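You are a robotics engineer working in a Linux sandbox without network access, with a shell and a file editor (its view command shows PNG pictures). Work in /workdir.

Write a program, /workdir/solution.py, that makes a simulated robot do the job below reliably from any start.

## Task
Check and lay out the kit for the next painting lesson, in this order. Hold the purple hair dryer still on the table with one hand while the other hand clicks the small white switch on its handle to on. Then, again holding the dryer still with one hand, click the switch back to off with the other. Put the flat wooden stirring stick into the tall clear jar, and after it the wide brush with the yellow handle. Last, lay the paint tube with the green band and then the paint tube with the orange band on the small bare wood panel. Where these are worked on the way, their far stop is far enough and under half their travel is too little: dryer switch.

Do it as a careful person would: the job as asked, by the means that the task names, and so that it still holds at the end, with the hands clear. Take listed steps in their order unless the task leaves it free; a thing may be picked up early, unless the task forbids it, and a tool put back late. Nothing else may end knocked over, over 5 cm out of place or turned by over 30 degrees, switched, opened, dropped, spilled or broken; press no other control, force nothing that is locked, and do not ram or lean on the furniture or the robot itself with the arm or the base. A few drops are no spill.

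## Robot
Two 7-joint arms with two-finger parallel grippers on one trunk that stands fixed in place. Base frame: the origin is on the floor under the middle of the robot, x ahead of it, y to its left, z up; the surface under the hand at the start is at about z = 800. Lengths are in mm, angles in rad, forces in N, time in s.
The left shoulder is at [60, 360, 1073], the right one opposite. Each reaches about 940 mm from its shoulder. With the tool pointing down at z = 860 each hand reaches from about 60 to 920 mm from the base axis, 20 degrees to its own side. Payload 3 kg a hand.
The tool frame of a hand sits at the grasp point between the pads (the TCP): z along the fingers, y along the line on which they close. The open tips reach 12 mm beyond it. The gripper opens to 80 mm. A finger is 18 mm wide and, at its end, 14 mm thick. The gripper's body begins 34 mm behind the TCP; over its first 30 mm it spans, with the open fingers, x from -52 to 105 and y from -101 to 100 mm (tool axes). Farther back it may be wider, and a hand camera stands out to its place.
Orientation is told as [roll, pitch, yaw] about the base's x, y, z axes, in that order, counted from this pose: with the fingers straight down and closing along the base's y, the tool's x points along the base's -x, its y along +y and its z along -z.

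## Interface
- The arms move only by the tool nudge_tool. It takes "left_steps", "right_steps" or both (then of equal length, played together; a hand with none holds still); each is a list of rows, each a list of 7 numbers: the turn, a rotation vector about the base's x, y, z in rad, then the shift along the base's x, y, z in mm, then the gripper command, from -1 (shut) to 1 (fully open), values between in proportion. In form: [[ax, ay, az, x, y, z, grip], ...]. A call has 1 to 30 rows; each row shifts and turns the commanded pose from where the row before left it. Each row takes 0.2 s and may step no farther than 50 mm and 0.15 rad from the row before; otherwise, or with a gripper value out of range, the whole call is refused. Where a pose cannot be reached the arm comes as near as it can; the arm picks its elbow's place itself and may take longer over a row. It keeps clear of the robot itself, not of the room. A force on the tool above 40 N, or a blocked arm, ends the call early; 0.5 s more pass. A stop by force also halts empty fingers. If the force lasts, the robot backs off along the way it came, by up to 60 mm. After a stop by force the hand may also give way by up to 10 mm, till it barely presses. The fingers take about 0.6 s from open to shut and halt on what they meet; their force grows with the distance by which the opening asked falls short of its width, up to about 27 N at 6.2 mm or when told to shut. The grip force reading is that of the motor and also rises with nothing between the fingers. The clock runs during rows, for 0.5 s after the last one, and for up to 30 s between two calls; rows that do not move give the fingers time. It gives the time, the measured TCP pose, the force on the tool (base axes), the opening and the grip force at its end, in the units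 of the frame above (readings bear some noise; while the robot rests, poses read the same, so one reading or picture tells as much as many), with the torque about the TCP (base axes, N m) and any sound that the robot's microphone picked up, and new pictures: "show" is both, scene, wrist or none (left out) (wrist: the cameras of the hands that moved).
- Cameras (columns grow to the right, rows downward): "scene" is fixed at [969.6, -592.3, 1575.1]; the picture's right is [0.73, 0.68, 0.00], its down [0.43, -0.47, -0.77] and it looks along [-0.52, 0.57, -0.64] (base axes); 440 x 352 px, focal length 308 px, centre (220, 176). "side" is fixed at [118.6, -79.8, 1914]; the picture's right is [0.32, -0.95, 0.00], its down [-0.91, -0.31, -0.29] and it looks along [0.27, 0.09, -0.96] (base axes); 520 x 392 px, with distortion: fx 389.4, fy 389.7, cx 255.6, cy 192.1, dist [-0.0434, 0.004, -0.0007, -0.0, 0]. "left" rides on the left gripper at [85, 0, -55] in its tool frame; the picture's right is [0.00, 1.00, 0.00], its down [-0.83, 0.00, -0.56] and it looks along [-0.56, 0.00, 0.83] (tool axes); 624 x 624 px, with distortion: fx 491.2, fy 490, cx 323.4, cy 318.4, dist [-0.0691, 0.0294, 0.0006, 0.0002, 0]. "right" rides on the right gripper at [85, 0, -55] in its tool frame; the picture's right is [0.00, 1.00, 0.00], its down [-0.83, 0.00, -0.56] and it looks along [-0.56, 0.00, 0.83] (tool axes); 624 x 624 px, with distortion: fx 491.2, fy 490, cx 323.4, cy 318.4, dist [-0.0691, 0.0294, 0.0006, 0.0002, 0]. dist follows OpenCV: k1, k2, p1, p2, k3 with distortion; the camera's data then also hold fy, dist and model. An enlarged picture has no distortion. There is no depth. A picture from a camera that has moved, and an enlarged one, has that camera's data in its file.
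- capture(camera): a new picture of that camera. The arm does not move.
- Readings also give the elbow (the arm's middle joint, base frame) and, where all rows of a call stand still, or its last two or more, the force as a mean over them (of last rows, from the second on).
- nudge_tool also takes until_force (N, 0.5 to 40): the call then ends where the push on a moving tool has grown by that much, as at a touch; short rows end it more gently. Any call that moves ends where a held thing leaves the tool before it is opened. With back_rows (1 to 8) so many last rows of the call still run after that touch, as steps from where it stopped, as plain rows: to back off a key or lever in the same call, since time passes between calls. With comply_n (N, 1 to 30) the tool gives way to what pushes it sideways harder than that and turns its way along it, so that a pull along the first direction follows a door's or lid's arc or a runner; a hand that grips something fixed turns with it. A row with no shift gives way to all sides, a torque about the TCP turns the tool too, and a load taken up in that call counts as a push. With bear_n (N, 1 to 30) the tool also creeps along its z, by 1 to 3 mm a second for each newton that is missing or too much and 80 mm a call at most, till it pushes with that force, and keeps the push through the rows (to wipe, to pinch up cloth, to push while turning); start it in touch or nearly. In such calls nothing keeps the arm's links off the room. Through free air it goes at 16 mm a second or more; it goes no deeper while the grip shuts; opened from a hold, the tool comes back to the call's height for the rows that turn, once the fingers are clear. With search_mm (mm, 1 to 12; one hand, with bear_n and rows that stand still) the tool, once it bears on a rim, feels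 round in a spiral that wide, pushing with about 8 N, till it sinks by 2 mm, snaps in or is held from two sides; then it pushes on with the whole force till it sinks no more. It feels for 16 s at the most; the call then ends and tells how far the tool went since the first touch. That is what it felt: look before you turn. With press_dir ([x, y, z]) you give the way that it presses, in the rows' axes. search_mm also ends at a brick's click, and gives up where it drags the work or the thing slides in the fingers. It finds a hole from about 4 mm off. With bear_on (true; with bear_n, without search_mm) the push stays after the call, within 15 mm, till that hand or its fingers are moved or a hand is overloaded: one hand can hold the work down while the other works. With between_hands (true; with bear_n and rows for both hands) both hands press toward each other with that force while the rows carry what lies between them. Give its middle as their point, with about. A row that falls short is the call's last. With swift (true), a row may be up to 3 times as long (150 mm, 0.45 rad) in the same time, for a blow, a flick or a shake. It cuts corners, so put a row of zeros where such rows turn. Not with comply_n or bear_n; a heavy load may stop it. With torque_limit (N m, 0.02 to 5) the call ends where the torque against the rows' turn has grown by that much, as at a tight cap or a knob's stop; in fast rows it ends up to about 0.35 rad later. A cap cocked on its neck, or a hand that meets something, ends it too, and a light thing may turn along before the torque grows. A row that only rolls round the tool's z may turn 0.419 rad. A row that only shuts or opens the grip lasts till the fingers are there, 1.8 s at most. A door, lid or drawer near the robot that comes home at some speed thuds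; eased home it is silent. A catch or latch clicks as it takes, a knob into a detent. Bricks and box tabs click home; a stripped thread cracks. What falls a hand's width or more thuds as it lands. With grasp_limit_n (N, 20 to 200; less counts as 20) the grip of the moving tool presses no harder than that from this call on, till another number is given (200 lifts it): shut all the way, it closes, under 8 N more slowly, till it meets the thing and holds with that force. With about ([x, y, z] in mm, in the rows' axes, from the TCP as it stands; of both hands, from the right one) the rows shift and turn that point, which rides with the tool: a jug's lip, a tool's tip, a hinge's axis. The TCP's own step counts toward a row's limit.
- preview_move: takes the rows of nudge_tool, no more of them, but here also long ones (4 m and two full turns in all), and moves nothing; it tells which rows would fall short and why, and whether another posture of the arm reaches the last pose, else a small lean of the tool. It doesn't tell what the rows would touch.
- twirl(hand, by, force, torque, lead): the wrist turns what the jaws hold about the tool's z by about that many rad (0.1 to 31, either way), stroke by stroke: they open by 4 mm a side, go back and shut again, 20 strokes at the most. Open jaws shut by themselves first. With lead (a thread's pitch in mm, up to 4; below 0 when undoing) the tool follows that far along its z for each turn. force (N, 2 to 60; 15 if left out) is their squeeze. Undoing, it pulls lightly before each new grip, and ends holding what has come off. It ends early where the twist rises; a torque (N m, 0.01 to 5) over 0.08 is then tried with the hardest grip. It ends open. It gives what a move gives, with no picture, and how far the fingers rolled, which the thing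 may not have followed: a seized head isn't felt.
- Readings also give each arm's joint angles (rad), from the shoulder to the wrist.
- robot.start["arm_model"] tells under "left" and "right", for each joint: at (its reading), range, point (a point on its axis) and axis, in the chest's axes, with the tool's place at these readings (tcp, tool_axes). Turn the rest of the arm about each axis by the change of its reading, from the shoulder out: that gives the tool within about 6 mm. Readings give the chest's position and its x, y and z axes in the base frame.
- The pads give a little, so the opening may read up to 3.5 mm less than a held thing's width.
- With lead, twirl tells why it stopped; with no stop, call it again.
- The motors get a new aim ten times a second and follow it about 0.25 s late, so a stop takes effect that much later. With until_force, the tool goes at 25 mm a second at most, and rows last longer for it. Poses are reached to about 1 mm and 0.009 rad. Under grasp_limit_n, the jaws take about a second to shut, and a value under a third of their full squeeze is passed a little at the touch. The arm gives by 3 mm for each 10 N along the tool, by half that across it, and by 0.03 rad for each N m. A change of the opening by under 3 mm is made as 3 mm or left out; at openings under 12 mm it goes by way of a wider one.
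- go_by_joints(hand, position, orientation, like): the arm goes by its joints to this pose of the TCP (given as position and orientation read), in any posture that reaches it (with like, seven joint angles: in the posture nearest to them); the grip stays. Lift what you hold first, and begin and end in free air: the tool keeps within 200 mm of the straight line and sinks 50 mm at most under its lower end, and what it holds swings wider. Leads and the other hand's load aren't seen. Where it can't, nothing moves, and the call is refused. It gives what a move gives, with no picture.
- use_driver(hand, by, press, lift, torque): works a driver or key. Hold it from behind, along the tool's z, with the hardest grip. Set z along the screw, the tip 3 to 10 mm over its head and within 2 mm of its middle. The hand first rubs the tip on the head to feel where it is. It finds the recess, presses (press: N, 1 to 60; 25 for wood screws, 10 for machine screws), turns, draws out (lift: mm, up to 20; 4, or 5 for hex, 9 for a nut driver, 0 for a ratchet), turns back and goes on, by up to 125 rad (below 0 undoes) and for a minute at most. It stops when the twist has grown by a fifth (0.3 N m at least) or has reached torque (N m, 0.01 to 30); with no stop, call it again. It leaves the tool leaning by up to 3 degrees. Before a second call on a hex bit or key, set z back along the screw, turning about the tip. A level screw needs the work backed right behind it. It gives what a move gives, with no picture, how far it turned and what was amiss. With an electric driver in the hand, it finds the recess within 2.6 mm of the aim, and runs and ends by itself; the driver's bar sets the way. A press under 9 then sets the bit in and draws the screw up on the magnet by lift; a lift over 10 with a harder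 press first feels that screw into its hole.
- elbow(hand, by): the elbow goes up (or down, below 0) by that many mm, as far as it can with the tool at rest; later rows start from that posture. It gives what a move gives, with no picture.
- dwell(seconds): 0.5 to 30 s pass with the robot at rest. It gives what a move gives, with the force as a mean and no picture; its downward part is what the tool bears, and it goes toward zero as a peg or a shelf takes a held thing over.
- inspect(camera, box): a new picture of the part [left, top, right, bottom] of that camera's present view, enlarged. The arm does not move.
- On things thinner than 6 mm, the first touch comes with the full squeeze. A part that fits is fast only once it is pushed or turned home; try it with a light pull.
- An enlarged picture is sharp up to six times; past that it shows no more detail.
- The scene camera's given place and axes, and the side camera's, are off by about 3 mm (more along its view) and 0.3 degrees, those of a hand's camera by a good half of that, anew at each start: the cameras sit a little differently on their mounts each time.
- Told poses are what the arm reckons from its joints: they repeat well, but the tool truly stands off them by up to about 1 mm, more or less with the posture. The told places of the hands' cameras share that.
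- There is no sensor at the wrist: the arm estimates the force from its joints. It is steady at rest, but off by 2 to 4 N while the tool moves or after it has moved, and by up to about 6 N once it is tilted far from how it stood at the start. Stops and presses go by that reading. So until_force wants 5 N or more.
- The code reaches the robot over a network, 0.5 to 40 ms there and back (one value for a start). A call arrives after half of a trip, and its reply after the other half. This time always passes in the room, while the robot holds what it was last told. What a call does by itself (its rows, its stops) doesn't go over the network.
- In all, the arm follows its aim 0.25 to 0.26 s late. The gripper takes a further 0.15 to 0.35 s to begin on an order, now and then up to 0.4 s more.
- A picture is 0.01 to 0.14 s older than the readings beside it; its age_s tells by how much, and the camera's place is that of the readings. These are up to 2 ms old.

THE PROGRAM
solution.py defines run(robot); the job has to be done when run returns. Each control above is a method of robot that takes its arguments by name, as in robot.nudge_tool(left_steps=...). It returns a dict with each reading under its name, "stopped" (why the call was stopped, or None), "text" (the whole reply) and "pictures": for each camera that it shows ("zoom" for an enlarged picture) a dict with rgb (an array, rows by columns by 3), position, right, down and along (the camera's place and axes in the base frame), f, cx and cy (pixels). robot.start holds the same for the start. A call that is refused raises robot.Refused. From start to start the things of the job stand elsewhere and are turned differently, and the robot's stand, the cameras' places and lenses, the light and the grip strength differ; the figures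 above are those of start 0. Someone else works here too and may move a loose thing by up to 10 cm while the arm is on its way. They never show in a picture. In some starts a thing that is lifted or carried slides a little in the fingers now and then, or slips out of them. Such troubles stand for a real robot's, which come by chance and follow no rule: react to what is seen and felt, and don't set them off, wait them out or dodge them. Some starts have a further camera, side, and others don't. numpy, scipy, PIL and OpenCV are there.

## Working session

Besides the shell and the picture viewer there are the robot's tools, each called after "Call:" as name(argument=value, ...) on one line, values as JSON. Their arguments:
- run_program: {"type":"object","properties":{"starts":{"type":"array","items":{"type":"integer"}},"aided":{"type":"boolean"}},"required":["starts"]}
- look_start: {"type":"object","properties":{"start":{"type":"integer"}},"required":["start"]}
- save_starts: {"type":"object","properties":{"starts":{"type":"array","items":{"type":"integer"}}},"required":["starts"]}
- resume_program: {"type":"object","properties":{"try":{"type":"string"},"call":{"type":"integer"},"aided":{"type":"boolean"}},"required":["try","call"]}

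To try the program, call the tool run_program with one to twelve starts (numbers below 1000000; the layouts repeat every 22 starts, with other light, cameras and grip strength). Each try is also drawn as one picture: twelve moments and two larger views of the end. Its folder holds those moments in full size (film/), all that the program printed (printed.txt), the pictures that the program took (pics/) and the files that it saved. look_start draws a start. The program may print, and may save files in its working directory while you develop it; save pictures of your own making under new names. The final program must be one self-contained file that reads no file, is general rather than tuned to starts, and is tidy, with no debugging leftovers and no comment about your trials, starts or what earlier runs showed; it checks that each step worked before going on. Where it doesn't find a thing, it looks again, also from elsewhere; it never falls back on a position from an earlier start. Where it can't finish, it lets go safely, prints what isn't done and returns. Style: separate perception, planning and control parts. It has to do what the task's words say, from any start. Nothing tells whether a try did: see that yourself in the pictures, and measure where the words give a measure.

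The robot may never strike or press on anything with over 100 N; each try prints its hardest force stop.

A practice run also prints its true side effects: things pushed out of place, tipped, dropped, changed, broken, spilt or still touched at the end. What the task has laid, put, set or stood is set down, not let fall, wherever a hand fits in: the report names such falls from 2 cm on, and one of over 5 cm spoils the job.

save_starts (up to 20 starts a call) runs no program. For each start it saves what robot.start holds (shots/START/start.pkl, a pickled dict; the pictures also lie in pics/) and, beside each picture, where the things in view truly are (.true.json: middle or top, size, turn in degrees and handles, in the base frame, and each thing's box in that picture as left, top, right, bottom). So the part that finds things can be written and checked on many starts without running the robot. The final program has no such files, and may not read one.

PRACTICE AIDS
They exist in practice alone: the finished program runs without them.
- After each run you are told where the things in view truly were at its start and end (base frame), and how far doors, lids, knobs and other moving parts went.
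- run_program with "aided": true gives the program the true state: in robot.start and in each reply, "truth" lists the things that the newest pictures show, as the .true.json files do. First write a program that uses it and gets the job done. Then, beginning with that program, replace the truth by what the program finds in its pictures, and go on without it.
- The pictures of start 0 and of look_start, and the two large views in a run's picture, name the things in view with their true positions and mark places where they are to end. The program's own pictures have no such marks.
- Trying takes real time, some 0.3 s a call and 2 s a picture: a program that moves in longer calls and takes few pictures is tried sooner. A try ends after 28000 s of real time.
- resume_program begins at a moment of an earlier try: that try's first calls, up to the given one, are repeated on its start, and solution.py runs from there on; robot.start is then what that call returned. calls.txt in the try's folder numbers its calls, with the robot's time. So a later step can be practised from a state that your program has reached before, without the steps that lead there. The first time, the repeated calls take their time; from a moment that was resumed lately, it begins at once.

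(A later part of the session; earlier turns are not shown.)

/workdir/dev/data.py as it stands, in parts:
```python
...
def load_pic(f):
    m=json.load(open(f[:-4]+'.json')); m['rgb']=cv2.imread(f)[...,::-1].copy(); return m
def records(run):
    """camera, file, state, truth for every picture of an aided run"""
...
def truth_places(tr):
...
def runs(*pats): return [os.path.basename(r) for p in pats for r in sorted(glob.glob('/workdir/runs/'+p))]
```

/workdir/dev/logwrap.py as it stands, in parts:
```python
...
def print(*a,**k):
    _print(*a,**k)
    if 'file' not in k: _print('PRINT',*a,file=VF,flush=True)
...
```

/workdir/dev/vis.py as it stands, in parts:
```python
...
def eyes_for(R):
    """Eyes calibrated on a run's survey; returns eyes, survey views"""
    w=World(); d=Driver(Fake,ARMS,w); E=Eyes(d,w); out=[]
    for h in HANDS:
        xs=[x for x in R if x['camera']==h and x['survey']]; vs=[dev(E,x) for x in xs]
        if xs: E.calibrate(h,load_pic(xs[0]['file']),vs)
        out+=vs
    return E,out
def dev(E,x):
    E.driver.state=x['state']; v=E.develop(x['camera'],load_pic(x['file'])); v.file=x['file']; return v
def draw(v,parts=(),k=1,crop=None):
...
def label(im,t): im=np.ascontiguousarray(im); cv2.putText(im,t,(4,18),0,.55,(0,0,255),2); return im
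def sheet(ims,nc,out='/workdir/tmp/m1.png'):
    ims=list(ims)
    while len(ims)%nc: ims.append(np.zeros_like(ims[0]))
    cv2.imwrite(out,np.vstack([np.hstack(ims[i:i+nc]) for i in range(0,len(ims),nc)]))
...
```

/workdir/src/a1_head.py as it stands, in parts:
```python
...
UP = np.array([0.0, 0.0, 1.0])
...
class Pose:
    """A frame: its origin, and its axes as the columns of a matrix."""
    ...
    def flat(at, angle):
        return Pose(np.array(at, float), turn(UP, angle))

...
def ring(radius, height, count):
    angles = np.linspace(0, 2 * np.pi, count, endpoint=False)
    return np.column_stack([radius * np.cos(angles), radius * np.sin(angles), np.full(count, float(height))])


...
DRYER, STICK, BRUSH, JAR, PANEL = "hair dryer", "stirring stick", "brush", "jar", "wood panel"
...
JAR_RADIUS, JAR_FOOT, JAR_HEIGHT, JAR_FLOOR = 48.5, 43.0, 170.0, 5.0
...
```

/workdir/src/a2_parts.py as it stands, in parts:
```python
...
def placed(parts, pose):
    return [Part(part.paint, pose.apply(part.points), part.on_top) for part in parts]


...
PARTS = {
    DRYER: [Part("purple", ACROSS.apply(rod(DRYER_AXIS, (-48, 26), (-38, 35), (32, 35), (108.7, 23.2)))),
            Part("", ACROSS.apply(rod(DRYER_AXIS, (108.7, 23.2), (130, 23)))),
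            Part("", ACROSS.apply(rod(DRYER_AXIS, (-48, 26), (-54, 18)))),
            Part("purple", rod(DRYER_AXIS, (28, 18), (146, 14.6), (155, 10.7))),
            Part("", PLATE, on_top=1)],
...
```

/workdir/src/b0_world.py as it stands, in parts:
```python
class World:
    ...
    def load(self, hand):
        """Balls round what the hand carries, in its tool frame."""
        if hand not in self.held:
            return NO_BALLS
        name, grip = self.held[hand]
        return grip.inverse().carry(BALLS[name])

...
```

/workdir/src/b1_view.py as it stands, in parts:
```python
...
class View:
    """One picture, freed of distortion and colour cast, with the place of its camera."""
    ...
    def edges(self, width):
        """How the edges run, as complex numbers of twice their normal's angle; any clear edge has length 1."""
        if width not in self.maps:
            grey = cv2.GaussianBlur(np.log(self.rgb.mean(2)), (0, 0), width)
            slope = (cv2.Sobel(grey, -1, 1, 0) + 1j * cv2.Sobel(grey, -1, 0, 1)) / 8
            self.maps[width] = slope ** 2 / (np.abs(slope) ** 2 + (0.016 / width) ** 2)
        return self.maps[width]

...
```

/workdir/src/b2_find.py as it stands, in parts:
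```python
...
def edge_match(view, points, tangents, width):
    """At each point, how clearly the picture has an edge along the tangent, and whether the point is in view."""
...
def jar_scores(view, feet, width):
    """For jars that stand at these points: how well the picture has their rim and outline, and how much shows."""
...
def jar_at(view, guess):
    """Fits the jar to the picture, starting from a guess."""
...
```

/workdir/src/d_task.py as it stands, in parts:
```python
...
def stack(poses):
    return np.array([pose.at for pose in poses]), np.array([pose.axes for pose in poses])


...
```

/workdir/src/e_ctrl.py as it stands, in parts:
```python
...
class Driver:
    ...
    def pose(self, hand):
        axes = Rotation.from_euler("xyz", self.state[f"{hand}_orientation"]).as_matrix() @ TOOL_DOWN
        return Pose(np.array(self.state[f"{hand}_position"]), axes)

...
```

Call:
run_program(starts=[2,3,4,5,6,7], aided=true)

```text
start 2: the program ran to its end; ended at 349 s after 207 calls; force stops 0; side effects: none; picture: runs/010_start2/film.png
truly, at the start (base frame, mm): hair dryer middle [590.0, -94.0, 835.0], turned 90.0 degrees; dryer switch middle [599.0, -132.0, 855.0], slid to 0.0 (shut 0.0, open 13.0); stirring stick middle [462.0, 64.0, 801.0], turned 139.0 degrees; clear water jar middle [411.0, 221.0, 885.0], turned -176.0 degrees; yellow gesso brush middle [341.0, 337.0, 805.0], turned 157.0 degrees; green paint tube middle [409.0, -116.0, 809.0], turned -83.0 degrees; bare wood panel middle [700.0, 50.0, 804.0], turned 90.0 degrees; orange paint tube middle [771.0, -241.0, 810.0], turned 135.0 degrees
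truly, at the end (base frame, mm): hair dryer middle [590.0, -94.0, 835.0], turned 90.0 degrees; dryer switch middle [599.0, -132.0, 855.0], slid to 0.0 (shut 0.0, open 13.0); stirring stick middle [384.0, 215.0, 878.0], turned 19.0 degrees; clear water jar middle [411.0, 221.0, 885.0], turned -176.0 degrees; yellow gesso brush middle [395.0, 224.0, 898.0], turned -25.0 degrees; green paint tube middle [701.0, 20.0, 818.0], turned 1.0 degrees; bare wood panel middle [700.0, 50.0, 804.0], turned 90.0 degrees; orange paint tube middle [702.0, 82.0, 819.0], turned 179.0 degrees
truly, parts that move: dryer switch slides from 0 (shut) to 13 (open) mm: 0 at the start, 0 to 13 on the way, 0 at the end
Done.

start 3: the program ran to its end; ended at 256 s after 157 calls; force stops 0; side effects: none; picture: runs/010_start3/film.png
truly, at the start (base frame, mm): hair dryer middle [640.0, -144.0, 835.0], turned 90.0 degrees; dryer switch middle [649.0, -182.0, 855.0], slid to 0.0 (shut 0.0, open 13.0); stirring stick middle [363.0, 167.0, 801.0], turned -59.0 degrees; clear water jar middle [522.0, 282.0, 885.0], turned -107.0 degrees; yellow gesso brush middle [487.0, -85.0, 805.0], turned -92.0 degrees; green paint tube middle [373.0, 2.0, 809.0], turned 56.0 degrees; bare wood panel middle [858.0, 13.0, 804.0], turned 83.0 degrees; orange paint tube middle [813.0, -254.0, 810.0], turned -137.0 degrees
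truly, at the end (base frame, mm): hair dryer middle [640.0, -145.0, 835.0], turned 90.0 degrees; dryer switch middle [649.0, -183.0, 855.0], slid to 0.0 (shut 0.0, open 13.0); stirring stick middle [496.0, 269.0, 878.0], turned -140.0 degrees; clear water jar middle [522.0, 282.0, 885.0], turned -107.0 degrees; yellow gesso brush middle [516.0, 296.0, 898.0], turned -68.0 degrees; green paint tube middle [862.0, 45.0, 818.0], turned 173.0 degrees; bare wood panel middle [858.0, 13.0, 804.0], turned 83.0 degrees; orange paint tube middle [852.0, -14.0, 819.0], turned 173.0 degrees
truly, parts that move: dryer switch slides from 0 (shut) to 13 (open) mm: 0 at the start, 0 to 13 on the way, 0 at the end
Done.

start 4: the program ran to its end; ended at 256 s after 149 calls; force stops 0; side effects: none; picture: runs/010_start4/film.png
truly, at the start (base frame, mm): hair dryer middle [540.0, -194.0, 835.0], turned 90.0 degrees; dryer switch middle [549.0, -232.0, 855.0], slid to 0.0 (shut 0.0, open 13.0); stirring stick middle [382.0, -8.0, 801.0], turned -31.0 degrees; clear water jar middle [331.0, 247.0, 885.0], turned 146.0 degrees; yellow gesso brush middle [270.0, 20.0, 805.0], turned 90.0 degrees; green paint tube middle [275.0, -133.0, 809.0], turned -180.0 degrees; bare wood panel middle [780.0, -140.0, 804.0], turned -72.0 degrees; orange paint tube middle [827.0, -323.0, 810.0], turned -2.0 degrees
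truly, at the end (base frame, mm): hair dryer middle [540.0, -194.0, 835.0], turned 90.0 degrees; dryer switch middle [549.0, -232.0, 855.0], slid to 0.0 (shut 0.0, open 13.0); stirring stick middle [311.0, 227.0, 878.0], turned 59.0 degrees; clear water jar middle [331.0, 247.0, 885.0], turned 146.0 degrees; yellow gesso brush middle [317.0, 253.0, 898.0], turned -23.0 degrees; green paint tube middle [771.0, -110.0, 818.0], turned 18.0 degrees; bare wood panel middle [780.0, -140.0, 804.0], turned -72.0 degrees; orange paint tube middle [789.0, -167.0, 819.0], turned -162.0 degrees
truly, parts that move: dryer switch slides from 0 (shut) to 13 (open) mm: 0 at the start, 0 to 13 on the way, 0 at the end
Done.

start 5: the program ran to its end; ended at 429 s after 356 calls; force stops 0; side effects: none; picture: runs/010_start5/film.png
truly, at the start (base frame, mm): hair dryer middle [540.0, -194.0, 835.0], turned 90.0 degrees; dryer switch middle [549.0, -232.0, 855.0], slid to 0.0 (shut 0.0, open 13.0); stirring stick middle [478.0, -48.0, 801.0], turned -170.0 degrees; clear water jar middle [352.0, 53.0, 885.0], turned 100.0 degrees; yellow gesso brush middle [296.0, 236.0, 805.0], turned -8.0 degrees; green paint tube middle [369.0, -117.0, 809.0], turned -2.0 degrees; bare wood panel middle [650.0, -50.0, 804.0], turned 90.0 degrees; orange paint tube middle [862.0, -279.0, 810.0], turned 55.0 degrees
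truly, at the end (base frame, mm): hair dryer middle [540.0, -194.0, 835.0], turned 90.0 degrees; dryer switch middle [549.0, -232.0, 855.0], slid to 0.0 (shut 0.0, open 13.0); stirring stick middle [478.0, -48.0, 801.0], turned -170.0 degrees; clear water jar middle [352.0, 53.0, 885.0], turned 100.0 degrees; yellow gesso brush middle [296.0, 236.0, 805.0], turned -8.0 degrees; green paint tube middle [369.0, -117.0, 809.0], turned -2.0 degrees; bare wood panel middle [650.0, -50.0, 804.0], turned 90.0 degrees; orange paint tube middle [862.0, -279.0, 810.0], turned 55.0 degrees
truly, parts that move: dryer switch slides from 0 (shut) to 13 (open) mm: 0 at the start, 0 to 0 on the way, 0 at the end
Trouble while trying to switch the hair dryer on and off again: the hair dryer is not where it seemed to be
Trouble while trying to switch the hair dryer on and off again: the hair dryer is not where it seemed to be
Trouble while trying to switch the hair dryer on and off again: the hair dryer is not where it seemed to be
Trouble while trying to switch the hair dryer on and off again: the hair dryer is not where it seemed to be
Trouble while trying to switch the hair dryer on and off again: the hair dryer is not where it seemed to be
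Trouble while trying to switch the hair dryer on and off again: the hair dryer is not where it seemed to be
Trouble while trying to switch the hair dryer on and off again: the hair dryer is not where it seemed to be
Not done: switch the hair dryer on and off again; put the stirring stick into the jar; put the brush into the jar; put the green paint tube on the wood panel; put the orange paint tube on the wood panel; make sure that both tubes lie on the panel

start 6: the program ran to its end; ended at 255 s after 150 calls; force stops 0; side effects: none; picture: runs/010_start6/film.png
truly, at the start (base frame, mm): hair dryer middle [540.0, -194.0, 835.0], turned 90.0 degrees; dryer switch middle [549.0, -232.0, 855.0], slid to 0.0 (shut 0.0, open 13.0); stirring stick middle [410.0, 49.0, 801.0], turned -9.0 degrees; clear water jar middle [298.0, 188.0, 885.0], turned -96.0 degrees; yellow gesso brush middle [270.0, 20.0, 805.0], turned 90.0 degrees; green paint tube middle [448.0, -40.0, 809.0], turned 178.0 degrees; bare wood panel middle [777.0, -89.0, 804.0], turned -112.0 degrees; orange paint tube middle [722.0, -285.0, 813.0], turned 39.0 degrees; hair dryer cord middle [415.0, -416.0, 807.0]
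truly, at the end (base frame, mm): hair dryer middle [540.0, -194.0, 835.0], turned 90.0 degrees; dryer switch middle [550.0, -232.0, 855.0], slid to -0.0 (shut 0.0, open 13.0); stirring stick middle [270.0, 187.0, 878.0], turned -175.0 degrees; clear water jar middle [298.0, 188.0, 885.0], turned -96.0 degrees; yellow gesso brush middle [284.0, 190.0, 897.0], turned -25.0 degrees; green paint tube middle [790.0, -59.0, 818.0], turned 159.0 degrees; bare wood panel middle [777.0, -89.0, 804.0], turned -112.0 degrees; orange paint tube middle [763.0, -112.0, 819.0], turned -18.0 degrees
truly, parts that move: dryer switch slides from 0 (shut) to 13 (open) mm: 0 at the start, 0 to 13 on the way, -0 at the end
Done.

start 7: the program ran to its end; ended at 1037 s after 537 calls; force stops 0; side effects: none; picture: runs/010_start7/film.png
truly, at the start (base frame, mm): hair dryer middle [590.0, -144.0, 835.0], turned 90.0 degrees; dryer switch middle [599.0, -182.0, 855.0], slid to 0.0 (shut 0.0, open 13.0); stirring stick middle [381.0, 3.0, 801.0], turned 140.0 degrees; clear water jar middle [425.0, 207.0, 885.0], turned 156.0 degrees; yellow gesso brush middle [311.0, 230.0, 805.0], turned 79.0 degrees; green paint tube middle [396.0, -161.0, 809.0], turned 175.0 degrees; bare wood panel middle [700.0, 0.0, 804.0], turned 90.0 degrees; orange paint tube middle [780.0, -313.0, 810.0], turned -56.0 degrees; hair dryer cord middle [465.0, -366.0, 807.0]
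truly, at the end (base frame, mm): hair dryer middle [590.0, -144.0, 835.0], turned 90.0 degrees; dryer switch middle [599.0, -182.0, 855.0], slid to -0.0 (shut 0.0, open 13.0); stirring stick middle [397.0, 212.0, 878.0], turned 165.0 degrees; clear water jar middle [425.0, 207.0, 885.0], turned 156.0 degrees; yellow gesso brush middle [404.0, 211.0, 900.0], turned -20.0 degrees; green paint tube middle [701.0, -31.0, 818.0], turned -180.0 degrees; bare wood panel middle [700.0, 0.0, 804.0], turned 90.0 degrees; orange paint tube middle [581.0, 39.0, 810.0], turned 90.0 degrees
truly, parts that move: dryer switch slides from 0 (shut) to 13 (open) mm: 0 at the start, 0 to 13 on the way, -0 at the end
 274
seek wood panel False @ 281
seek green paint tube True @ 285
seek wood panel True @ 285
seek wood panel False @ 292
seek green paint tube True @ 296
seek wood panel True @ 296
seek wood panel False @ 303
Trouble while trying to put the orange paint tube on the wood panel: the wood panel is not where it seemed to be
seek green paint tube True @ 308
seek wood panel True @ 308
seek wood panel False @ 315
seek green paint tube True @ 319
seek wood panel True @ 319
seek wood panel False @ 326
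seek green paint tube True @ 330
seek wood panel True @ 330
seek wood panel False @ 337
seek green paint tube True @ 341
seek wood panel True @ 341
seek wood panel False @ 348
seek green paint tube True @ 352
seek wood panel True @ 352
seek wood panel False @ 359
Trouble while trying to put the orange paint tube on the wood panel: the wood panel is not where it seemed to be
seek green paint tube True @ 364
seek wood panel True @ 364
seek wood panel False @ 371
seek wood panel True @ 375
seek wood panel False @ 382
seek green paint tube True @ 386
seek wood panel True @ 386
seek wood panel False @ 393
seek wood panel True @ 397
seek wood panel False @ 404
seek green paint tube True @ 408
seek wood panel True @ 408
seek wood panel False @ 415
Trouble while trying to put the orange paint tube on the wood panel: the wood panel is not where it seemed to be
seek green paint tube True @ 420
seek wood panel True @ 420
seek wood panel False @ 427
seek green paint tube True @ 431
seek wood panel True @ 431
seek wood panel False @ 438
seek wood panel True @ 442
seek wood panel False @ 449
seek green paint tube True @ 453
seek wood panel True @ 453
seek wood panel False @ 460
seek wood panel True @ 464
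seek wood panel False @ 471
Trouble while trying to put the orange paint tube on the wood panel: the wood panel is not where it seemed to be
seek green paint tube True @ 476
seek wood panel True @ 476
seek wood panel False @ 483
seek green paint tube True @ 487
seek wood panel True @ 487
seek wood panel False @ 494
seek green paint tube True @ 498
seek wood panel True @ 498
seek wood panel False @ 505
seek green paint tube True @ 509
seek wood panel True @ 509
seek wood panel False @ 516
seek green paint tube True @ 520
seek wood panel True @ 520
seek wood panel False @ 527
Trouble while trying to put the orange paint tube on the wood panel: the wood panel is not where it seemed to be
Not done: put the orange paint tube on the wood panel; make sure that both tubes lie on the panel
```

```bash
cd /workdir && sed -n '11,50p' runs/010_start5/verbose.txt | cut -c1-130; echo; grep -n -m1 'SEEK wood' runs/010_start7/verbose.txt; n=$(grep -n -m1 'SEEK wood' runs/010_start7/verbose.txt | cut -d: -f1); sed -n "$((n-14)),$((n+22))p" runs/010_start7/verbose.txt | cut -c1-130
```

```text
> hold_dryer
> go_to
  [3] 18.9 go_by right p=[300.6, -369.8, 1452.2] F=[1.0, 0.0, -0.7] w=79.9 
  [4] 20.2 nudge left p=[399.6, 239.7, 1250.1] F=[-1.5, 2.1, 0.6] w=72.0 
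  [5] 22.9 go_by left p=[488.6, -96.8, 965.1] F=[1.8, 2.2, 0.9] w=72.0 
< go_to left cost 4.4 [ 480.6 -116.7  835. ]  0.0s
  [6] 23.6 nudge left p=[488.4, -97.7, 964.6] F=[0.6, 2.9, 0.6] w=72.0 
> confirm left hair dryer
  [7] capture left
    saw hair dryer [ 480.3 -232.   800. ] 0 q0.94 sh0.48 err [-0.2  0. ] 0.1 
    saw green paint tube [ 369.7 -115.5  800. ] -2 q0.95 sh1.00 err [0.6 1.6] -0.4 
    saw stirring stick [478.6 -46.5 800. ] 10 q0.99 sh0.85 err [-0.8 -1.4] 179.7 
< confirm True 0.4s
  [8] 25.1 nudge left p=[487.7, -95.9, 873.5] F=[1.4, 2.5, 0.5] w=72.0 
> confirm left hair dryer
  [9] capture left
    saw green paint tube [ 369.9 -116.1  800. ] -2 q0.90 sh0.77 err [0.9 1. ] 0.2 
    saw stirring stick [478.1 -46.4 800. ] 10 q0.96 sh0.73 err [-0.4 -1.6] 179.6 
> view_of
> go_to
  [10] 26.8 nudge left p=[487.7, -95.8, 873.8] F=[1.4, 2.7, -0.4] w=79.9 
  [11] 28.4 go_by left p=[495.2, -195.7, 1036.7] F=[1.6, 2.5, -1.5] w=79.9 
< go_to left cost 0.2 [ 495.4 -195.6 1036.7]  0.0s
  [12] capture left
    saw hair dryer [ 480.8 -231.4  800. ] -0 q0.97 sh0.98 err [0.3 0.6] -0.2 
< confirm False 0.9s
  [13] 29.5 nudge left p=[495.1, -195.8, 1036.6] F=[1.7, 2.5, -1.4] w=79.9 
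> go_to
  [14] 32.7 nudge left p=[495.1, -195.8, 1036.6] F=[1.6, 2.5, -1.4] w=72.0 
  [15] 34.3 go_by left p=[489.3, -95.9, 964.6] F=[0.8, 2.8, 0.3] w=72.0 
< go_to left cost 4.4 [ 481.2 -115.4  835. ]  0.0s
  [16] 35.0 nudge left p=[489.1, -95.9, 964.7] F=[0.7, 2.9, 0.2] w=72.0 
> confirm left hair dryer
  [17] capture left
    saw hair dryer [ 480.2 -232.1  800. ] 0 q0.95 sh0.47 err [-0.3 -0.1] 0.2 
    saw green paint tube [ 369.7 -115.4  800. ] -2 q0.95 sh1.00 err [0.7 1.6] -0.5 
    saw stirring stick [478.4 -46.5 800. ] 10 q0.99 sh0.87 err [-0.7 -1.4] 179.6 
< confirm True 0.4s
  [18] 36.7 nudge left p=[488.6, -96.4, 874.7] F=[0.3, 1.5, 0.2] w=72.0 
> confirm left hair dryer

290:    SEEK wood panel False
  [142] 241.4 nudge right p=[790.3, -329.7, 848.3] F=[0.6, 0.0, -2.5] w=31.5 
  [143] 242.7 nudge right p=[789.7, -329.4, 947.4] F=[0.7, 0.0, -1.7] w=31.5 
> put right
> go_to
  [144] 245.2 go_by right p=[721.0, 31.1, 926.8] F=[0.7, 0.5, -0.8] w=31.5 
< go_to right cost 0.0 [720.4  32.1 827.1]  0.0s
  [145] capture right
    saw green paint tube [702.1 -32.2 809. ] 179 q0.83 sh0.78 err [-1.1  1.2] -0.9 
> watch wood panel
> go_to ('alone', False)
  [146] 248.4 go_by left p=[599.5, 245.0, 996.6] F=[-1.0, 0.5, 1.5] w=80.1 
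< go_to left cost 2.0 [599.4 245.9 996.7]  0.0s
  [147] capture left
    saw green paint tube [692.7 -50.6 809. ] 144 q0.68 sh1.00 err [ 8.3 19.6] -35.8 
    SEEK wood panel False
PRINT seek wood panel False @ 147
> view_of
> go_to
  [148] 251.9 go_by right p=[626.2, -217.0, 1285.5] F=[0.1, 0.7, -2.2] w=31.5 
  [149] 253.9 go_by right p=[300.1, -368.8, 1452.4] F=[1.3, -0.5, -2.2] w=31.5 
  [150] 256.4 go_by left p=[664.1, 16.8, 1036.5] F=[0.3, -0.1, 2.0] w=80.1 
< go_to left cost 0.4 [ 664.    17.2 1036.7]  0.0s
  [151] capture left
    saw green paint tube [698.4 -32.  800. ] 179 q0.91 sh1.00 err [2.6 1. ] -1.0 
    SEEK green paint tube True
PRINT seek green paint tube True @ 151
    saw wood panel [698.1   1.2 800. ] -0 q1.00 sh0.72 err [-1.9  1.2] -0.2 
    SEEK wood panel True
PRINT seek wood panel True @ 151
> go_to
  [152] 261.0 go_by left p=[607.8, 250.0, 1283.5] F=[0.9, -0.6, 2.0] w=80.1 
  [153] 263.6 go_by left p=[299.9, 369.9, 1453.2] F=[1.3, 0.1, 1.8] w=80.1 
  [154] 266.3 go_by right p=[623.6, -217.0, 1285.3] F=[0.6, 0.8, -1.8] w=31.5 
  [155] 268.3 go_by right p=[717.6, 30.7, 927.5] F=[1.0, 0.8, -1.8] w=31.5 
< go_to right cost 0.0 [718.2  31.2 827.1]  0.0s
  [156] capture right
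> watch wood panel
```

```bash
cd /workdir && cat > tmp/t1.py <<'E'
exec(open('/workdir/dev/vis.py').read())
ims=[]
for run,calls in (('010_start7',(145,147)),('010_start5',(9,))):
    R=records(run); E,_=eyes_for(R)
    for x in R:
        if x.get('call') in calls:
            v=dev(E,x); tp=truth_places(x['truth']); ims.append(label(draw(v,[p for n,t in tp.items() if n!=JAR for p in placed(PARTS[n],t)]),str(x['call'])))
sheet(ims,3)
E
python tmp/t1.py
```

```text
(no output)
```

View /workdir/tmp/m1.png

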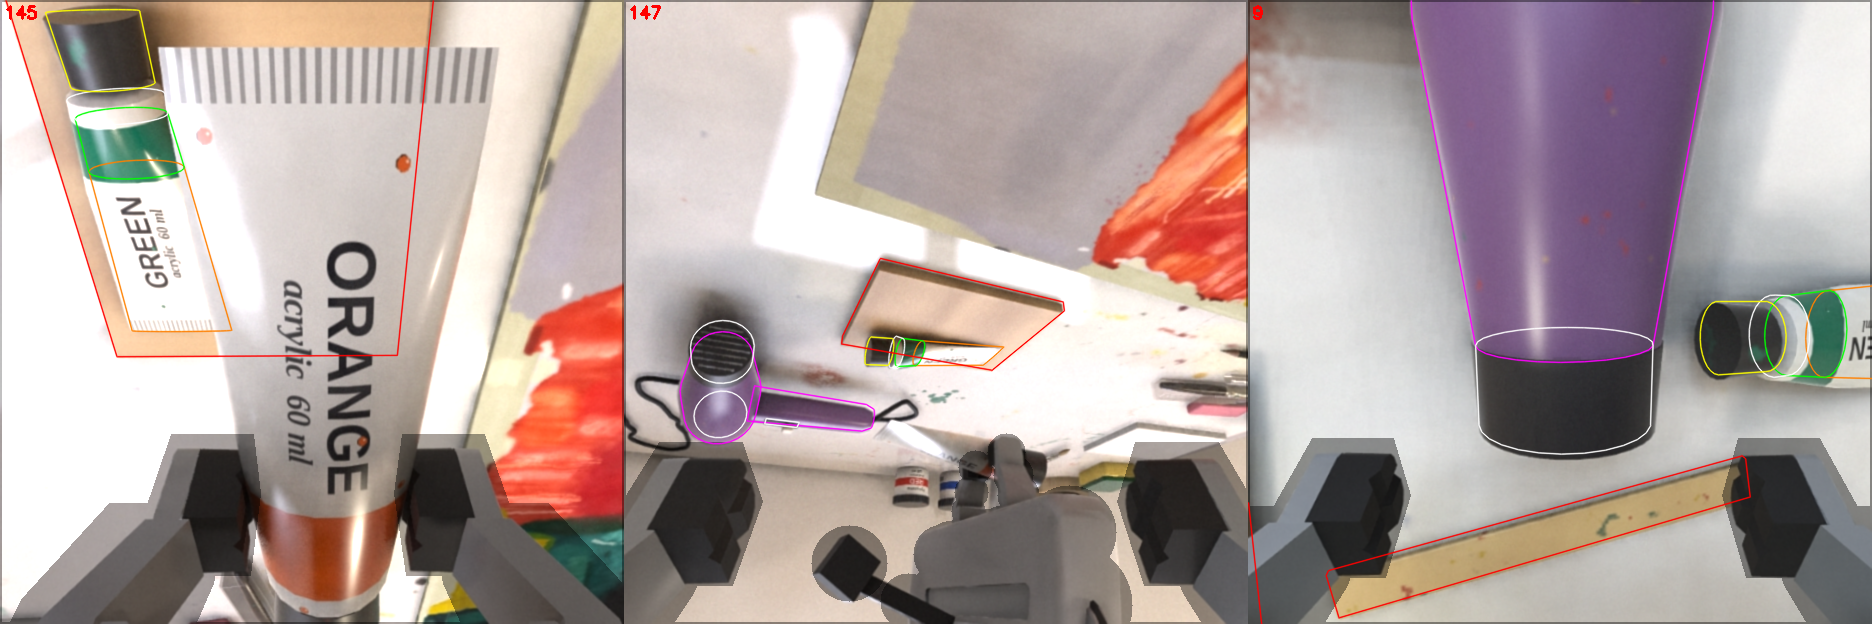

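```bash
cd /workdir && cat > tmp/t2.py <<'E'
exec(open('/workdir/dev/vis.py').read())
data=[]
for run in runs('00[46-9]*','010*'):
    try: R=records(run)
    except Exception as e: print(run,e); continue
    if run in('010_start5','010_start7'): R=[x for x in R if x['call']<(20 if run[-1]=='5' else 150)]
    E,_=eyes_for(R)
    for x in R:
        t=truth_places(x['truth']).get(JAR)
        if t is None or abs(x['truth']['clear water jar']['centre'][2]-885)>2: continue
        v=dev(E,x); q,sh=jar_scores(v,t.at[None],1.2)
        if sh[0]>0.6 and q[0]>0.4 and np.linalg.norm(v.at-t.at)<800:
            d=v.at-t.at-110*UP; data.append((run,x['file'],v.at,v.axes,v.focal,v.centre,np.packbits(v.clear),t.at,np.arctan2(np.hypot(d[0],d[1]),d[2]),np.linalg.norm(d)))
pickle.dump(data,open('tmp/jars.pkl','wb')); print(len(data),np.histogram([d[-2] for d in data],np.arange(0,1.5,.15)))
E
python tmp/t2.py
cat > tmp/t3.py <<'E'
exec(open('/workdir/dev/vis.py').read())
data=pickle.load(open('tmp/jars.pkl','rb'))
# mean edge response of horizontal rings as function of radius and height, near and far halves, oblique views
rs=np.arange(40,53,1.); hs=np.arange(158,178,1.); acc=np.zeros((3,len(hs),len(rs))); n=0
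hs2=np.arange(0,175,10.); acc2=np.zeros((len(hs2),len(rs)))
for run,f,at,axes,fo,ce,cl,t,lean,dist in data:
    if lean<0.55 or dist>560: continue
    v=View(load_pic(f),Pose(at,axes)); v.clear=np.unpackbits(cl)[:624*624].reshape(624,624); n+=1
    e=v.at-t; a0=np.arctan2(e[1],e[0])
    for k,angs in enumerate((np.linspace(-.7,.7,12),np.pi+np.linspace(-.7,.7,12),np.r_[np.linspace(1.1,2,6),-np.linspace(1.1,2,6)])):
        c=np.stack([np.cos(a0+angs),np.sin(a0+angs),0*angs],-1)
        P=t+rs[None,:,None,None]*c+hs[:,None,None,None]*UP
        m,s=edge_match(v,P,np.cross(UP,c),1.2); acc[k]+=m.sum(-1)/np.maximum(s.sum(-1),1)
    g=np.arccos(46/np.hypot(e[0],e[1])); c=np.stack([np.cos(a0+np.array([-g,g])),np.sin(a0+np.array([-g,g])),[0,0]],-1)
    m,s=edge_match(v,t+rs[None,:,None,None]*c+hs2[:,None,None,None]*UP,UP+0*c,1.2); acc2+=m.sum(-1)/np.maximum(s.sum(-1),1)
print(n,rs)
for h,*rows in zip(hs,*acc/n): print(h,*[' '.join('%2d'%(99*max(x,0)) for x in r)+' |' for r in rows])
for h,r in zip(hs2,acc2/n): print(h,' '.join('%2d'%(99*max(x,0)) for x in r))
E
python tmp/t3.py
```

```text
Traceback (most recent call last):
  File "/workdir/tmp/t2.py", line 11, in <module>
    v=dev(E,x); q,sh=jar_scores(v,t.at[None],1.2)
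  File "<string>", line 14, in dev
  File "/workdir/src/b3_eyes.py", line 29, in develop
    tool = Pose(self.driver.pose(hand).at, axes @ MOUNT.axes.T)
                ~~~~~~~~~~~~~~~~^^^^^^
  File "/workdir/src/e_ctrl.py", line 24, in pose
    axes = Rotation.from_euler("xyz", self.state[f"{hand}_orientation"]).as_matrix() @ TOOL_DOWN
                                      ~~~~~~~~~~^^^^^^^^^^^^^^^^^^^^^^^
KeyError: 'scene_orientation'
Traceback (most recent call last):
  File "/workdir/tmp/t3.py", line 2, in <module>
    data=pickle.load(open('tmp/jars.pkl','rb'))
                     ~~~~^^^^^^^^^^^^^^^^^^^^^
FileNotFoundError: [Errno 2] No such file or directory: 'tmp/jars.pkl'
```

```bash
cd /workdir && sed -i 's/^    E,_=eyes_for(R)/    R=[x for x in R if x["camera"] in HANDS]; E,_=eyes_for(R)/' tmp/t2.py && python tmp/t2.py && python tmp/t3.py
```

```text
86 (array([37, 16,  7,  8,  4,  5,  4,  5,  0]), array([0.  , 0.15, 0.3 , 0.45, 0.6 , 0.75, 0.9 , 1.05, 1.2 , 1.35]))
19 [40. 41. 42. 43. 44. 45. 46. 47. 48. 49. 50. 51. 52.]
158.0 28 26 25 26 26 26 23 21 18 16 11  9  6 | 18 20 21 21 23 24 25 26 27 27 25 24 26 |  0  3  7 10 10 12 15 22 22 22 19 16  9 |
159.0 31 31 24 24 26 27 25 23 22 19 18 12  9 | 18 19 22 22 27 28 26 25 23 21 22 23 21 |  0  1  6  7  7 13 14 18 20 21 21 15 13 |
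160.0 36 34 29 24 24 24 24 22 20 21 20 18 15 | 20 21 24 26 26 25 23 21 20 20 20 15 19 |  2  5  8 10  9 13 13 17 20 22 20 16 14 |
161.0 41 39 36 30 25 25 24 21 18 18 20 20 17 | 22 25 25 25 24 22 21 18 18 18 16 19 25 |  0  3 10 14 12 12 11 12 17 25 22 17 14 |
162.0 48 47 41 37 31 29 28 26 20 14 15 16 16 | 23 22 20 21 22 21 18 16 18 16 20 27 32 |  0  3  9 14 15 14 13 11 15 25 25 22 15 |
163.0 49 50 48 46 38 35 32 33 26 16 10 11 11 | 19 19 20 19 19 18 19 17 18 21 27 31 36 |  0  1  9 12 15 16 18 17 19 29 30 27 22 |
164.0 53 50 50 48 45 43 38 38 34 26 15  9 10 | 16 17 16 19 19 19 20 18 22 28 32 38 44 |  0  3  6 11 16 15 21 22 24 32 33 34 28 |
165.0 53 58 55 50 47 47 47 45 44 37 25 15  9 | 18 18 19 21 21 22 22 23 30 37 42 47 52 |  0  3  7  8 12 15 21 22 28 33 38 42 29 |
166.0 42 52 59 57 52 47 45 46 49 48 37 25 14 | 20 21 20 21 24 23 27 32 40 44 52 54 57 |  0  1  5  8  9 13 24 29 35 38 45 43 33 |
167.0 35 46 53 54 57 51 49 44 48 51 47 39 26 | 22 21 20 22 24 28 35 42 47 52 55 55 57 |  3  2  6 10 11 16 26 34 44 45 48 45 33 |
168.0 28 34 46 54 56 53 51 50 48 46 51 49 37 | 20 22 24 28 33 39 43 50 54 56 57 61 60 |  1  3  8 13 17 19 31 42 51 49 51 44 28 |
169.0 26 29 35 48 55 55 52 49 50 49 52 49 46 | 25 27 30 37 42 46 49 54 57 59 62 62 58 |  0  2  6 15 22 26 32 45 54 50 48 40 25 |
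170.0 23 25 28 36 49 57 54 51 50 47 51 53 51 | 31 35 38 44 48 53 57 58 59 61 60 58 54 |  6  8 11 17 26 27 33 44 57 52 47 41 23 |
171.0 22 21 23 29 36 48 53 54 50 45 47 49 54 | 37 41 45 50 56 57 59 59 62 58 56 47 45 | 11 13 13 19 28 31 40 47 57 54 47 40 20 |
172.0 25 23 20 22 27 37 47 50 51 51 47 48 51 | 43 47 52 57 58 60 57 59 53 53 48 45 39 | 11 13 13 23 30 32 39 48 53 59 47 31 16 |
173.0 20 21 22 22 21 26 35 45 50 49 50 47 47 | 48 53 55 55 57 55 57 55 54 47 40 34 33 | 14 14 15 26 32 33 40 42 53 55 44 28 10 |
174.0 17 16 18 21 22 24 28 35 44 48 50 48 46 | 49 50 51 56 55 55 51 49 44 38 33 30 27 | 18 17 21 29 29 34 40 44 50 48 35 22  8 |
175.0 17 16 16 18 18 21 25 32 34 39 47 50 48 | 51 52 55 50 51 50 50 42 35 30 25 21 20 | 21 23 25 26 30 33 36 42 44 40 27 16  3 |
176.0 18 17 16 17 17 17 19 27 32 35 38 42 48 | 50 52 52 52 50 47 39 31 26 24 22 23 24 | 20 25 26 26 28 26 30 33 35 33 22 13  3 |
177.0 14 16 16 17 16 17 17 21 27 32 33 38 39 | 49 50 51 47 44 35 31 26 24 23 24 23 22 | 17 22 29 29 26 20 22 25 28 22 15  9  0 |
0.0 48 38 45 59 80 91 94 93 86 74 55 31 13
10.0 63 52 50 52 83 90 96 97 95 83 58 30 11
20.0 62 67 65 54 83 93 96 97 95 85 54 28 10
30.0 70 65 70 58 71 91 96 97 96 87 55 27  7
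40.0 56 59 58 61 62 74 96 97 96 89 61 23  2
50.0 55 64 67 62 75 73 92 97 94 82 57 22  5
60.0 41 37 41 43 57 54 73 95 97 92 67 29  5
70.0 33 37 44 52 52 53 62 94 97 91 68 23  3
80.0 26 27 29 54 57 50 50 81 94 93 71 29  1
90.0 24 32 41 49 55 50 37 60 79 73 54 19  0
100.0 23 28 45 38 54 51 41 32 78 78 59 31  2
110.0 17 30 38 50 62 59 53 51 66 64 60 28  3
120.0 22 37 38 42 64 73 58 49 66 75 59 20  0
130.0  8  7 21 31 57 75 64 62 76 63 53 27  0
140.0 11 25 37 46 47 70 70 68 76 78 68 23  0
150.0 20 28 34 35 47 60 58 64 71 81 62 20  0
160.0  0  2  5  9 13 23 28 39 42 44 32 13  0
170.0 21 26 30 40 39 39 47 63 71 47 47 37  0
```

```bash
cd /workdir && cat > tmp/t3.py <<'E'
exec(open('/workdir/dev/vis.py').read())
data=pickle.load(open('tmp/jars.pkl','rb'))
V=[]
for run,f,at,axes,fo,ce,cl,t,lean,dist in data:
    v=View(load_pic(f),Pose(at,axes)); v.clear=np.unpackbits(cl)[:624*624].reshape(624,624); v.edges(1.2); v.edges(2.0); v.maps={k:x.astype(np.complex64) for k,x in v.maps.items()}; v.rgb=None; V.append((v,t,lean,dist))
rs=np.arange(38,52,1.); acc=np.zeros((4,len(rs))); n=0
for v,t,lean,dist in V:
    if lean<0.55 or dist>560: continue
    e=v.at-t; a0=np.arctan2(e[1],e[0]); n+=1
    angs=np.linspace(-.8,.8,12); c=np.stack([np.cos(a0+angs),np.sin(a0+angs),0*angs],-1)
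    m,s=edge_match(v,t+rs[None,:,None,None]*c+np.array([0,2,4,6])[:,None,None,None]*UP,np.cross(UP,c),1.2); acc+=m.sum(-1)/np.maximum(s.sum(-1),1)
print(rs);print(acc/n)
def make(wall_r=43,arc_r=43,nw=6,na=10,rim_r=48.5,rim_h=170):
  def jar_scores(view, feet, width):
    circle = ring(1, 0, 40)
    rim, rim_seen = edge_match(view, feet[:, None] + rim_r * circle + rim_h * UP, np.cross(UP, circle), width)
    eye = view.at - feet
    radius = wall_r + (JAR_RADIUS - wall_r) * eye[:, 2] / JAR_HEIGHT
    graze = np.arccos(radius / np.maximum(np.hypot(eye[:, 0], eye[:, 1]), radius))[:, None]
    angles = np.arctan2(eye[:, 1], eye[:, 0])[:, None] + graze * np.r_[[-1] * nw, [1] * nw, np.linspace(-0.9, 0.9, na)]
    outward = np.stack([np.cos(angles), np.sin(angles), 0 * angles], -1)
    part = np.r_[np.tile(np.linspace(0.08, 0.85, nw), 2), np.zeros(na)][:, None]
    rise = (JAR_RADIUS - wall_r) * outward + JAR_HEIGHT * UP
    wall, wall_seen = edge_match(view, feet[:, None] + np.where(part>0,wall_r,arc_r) * outward + part * rise, np.where(part > 0, rise / JAR_HEIGHT, np.cross(UP, outward)), width)
    showing = np.clip(graze[:, 0] - 0.3, 0, 1)
    in_view = rim_seen.sum(1) + showing * wall_seen.sum(1)
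    return (rim.sum(1) + showing * wall.sum(1)) / np.maximum(in_view, 1), in_view / (len(circle) + showing * len(part))
  return jar_scores
rng=np.random.default_rng(1); offs=rng.uniform(-6,6,(len(V),3,3))*[1,1,0]
for kw in (dict(),dict(wall_r=46.3),dict(wall_r=46.3,arc_r=45),dict(wall_r=46.3,arc_r=46.3),dict(wall_r=46.3,arc_r=45,nw=10,na=20),dict(wall_r=46.3,arc_r=46.3,nw=10,na=20),dict(wall_r=46,arc_r=46,nw=10,na=24)):
    jar_scores=make(**kw); r=[]
    for (v,t,lean,dist),o in zip(V,offs):
        for d in o:
            s=jar_at(v,Pose.flat(t+d,0)); r.append((lean,np.linalg.norm(s.pose.at-t),s.quality,dist))
    r=np.array(r); print(kw)
    for a,b in ((0,.2),(.2,.55),(.55,1.4)):
        k=(r[:,0]>=a)&(r[:,0]<b); print('   ',a,k.sum(),np.percentile(r[k,1],[50,90,100]),np.percentile(r[k,2],[0,10,50]))
E
python tmp/t3.py
```

```text
[38. 39. 40. 41. 42. 43. 44. 45. 46. 47. 48. 49. 50. 51.]
[[0.28 0.36 0.51 0.62 0.72 0.75 0.82 0.83 0.79 0.71 0.59 0.43 0.29 0.2 ]
 [0.18 0.25 0.32 0.45 0.6  0.73 0.79 0.83 0.84 0.81 0.73 0.62 0.45 0.31]
 [0.09 0.14 0.22 0.29 0.4  0.55 0.7  0.82 0.84 0.85 0.82 0.75 0.63 0.48]
 [0.07 0.08 0.12 0.16 0.24 0.34 0.5  0.67 0.8  0.86 0.85 0.84 0.77 0.65]]
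{}
    0 129 [0.96 1.73 4.08] [0.7  0.78 0.89]
    0.2 72 [2.31 3.73 4.2 ] [0.64 0.75 0.79]
    0.55 57 [3.   5.33 8.5 ] [0.59 0.63 0.67]
{'wall_r': 46.3}
    0 129 [0.9  1.73 3.93] [0.74 0.78 0.89]
    0.2 72 [1.96 3.6  4.17] [0.64 0.76 0.82]
    0.55 57 [1.98 4.87 7.87] [0.62 0.65 0.71]
{'wall_r': 46.3, 'arc_r': 45}
    0 129 [0.9  1.72 3.6 ] [0.74 0.79 0.89]
    0.2 72 [1.55 3.05 3.78] [0.67 0.77 0.82]
    0.55 57 [1.77 4.29 5.4 ] [0.56 0.66 0.71]
{'wall_r': 46.3, 'arc_r': 46.3}
    0 129 [0.91 1.72 3.46] [0.72 0.8  0.89]
    0.2 72 [1.31 2.73 4.2 ] [0.67 0.76 0.81]
    0.55 57 [1.83 4.24 5.43] [0.54 0.66 0.72]
{'wall_r': 46.3, 'arc_r': 45, 'nw': 10, 'na': 20}
    0 129 [0.9  1.72 3.6 ] [0.74 0.78 0.89]
    0.2 72 [1.83 3.01 4.16] [0.74 0.8  0.84]
    0.55 57 [1.75 3.74 5.38] [0.62 0.64 0.76]
{'wall_r': 46.3, 'arc_r': 46.3, 'nw': 10, 'na': 20}
    0 129 [0.91 1.73 3.46] [0.74 0.8  0.89]
    0.2 72 [1.31 2.74 4.11] [0.73 0.79 0.85]
    0.55 57 [1.78 4.15 5.71] [0.62 0.63 0.76]
{'wall_r': 46, 'arc_r': 46, 'nw': 10, 'na': 24}
    0 129 [0.93 1.73 3.6 ] [0.76 0.8  0.89]
    0.2 72 [1.38 2.74 4.01] [0.74 0.8  0.85]
    0.55 57 [1.76 3.61 5.71] [0.62 0.63 0.77]
```

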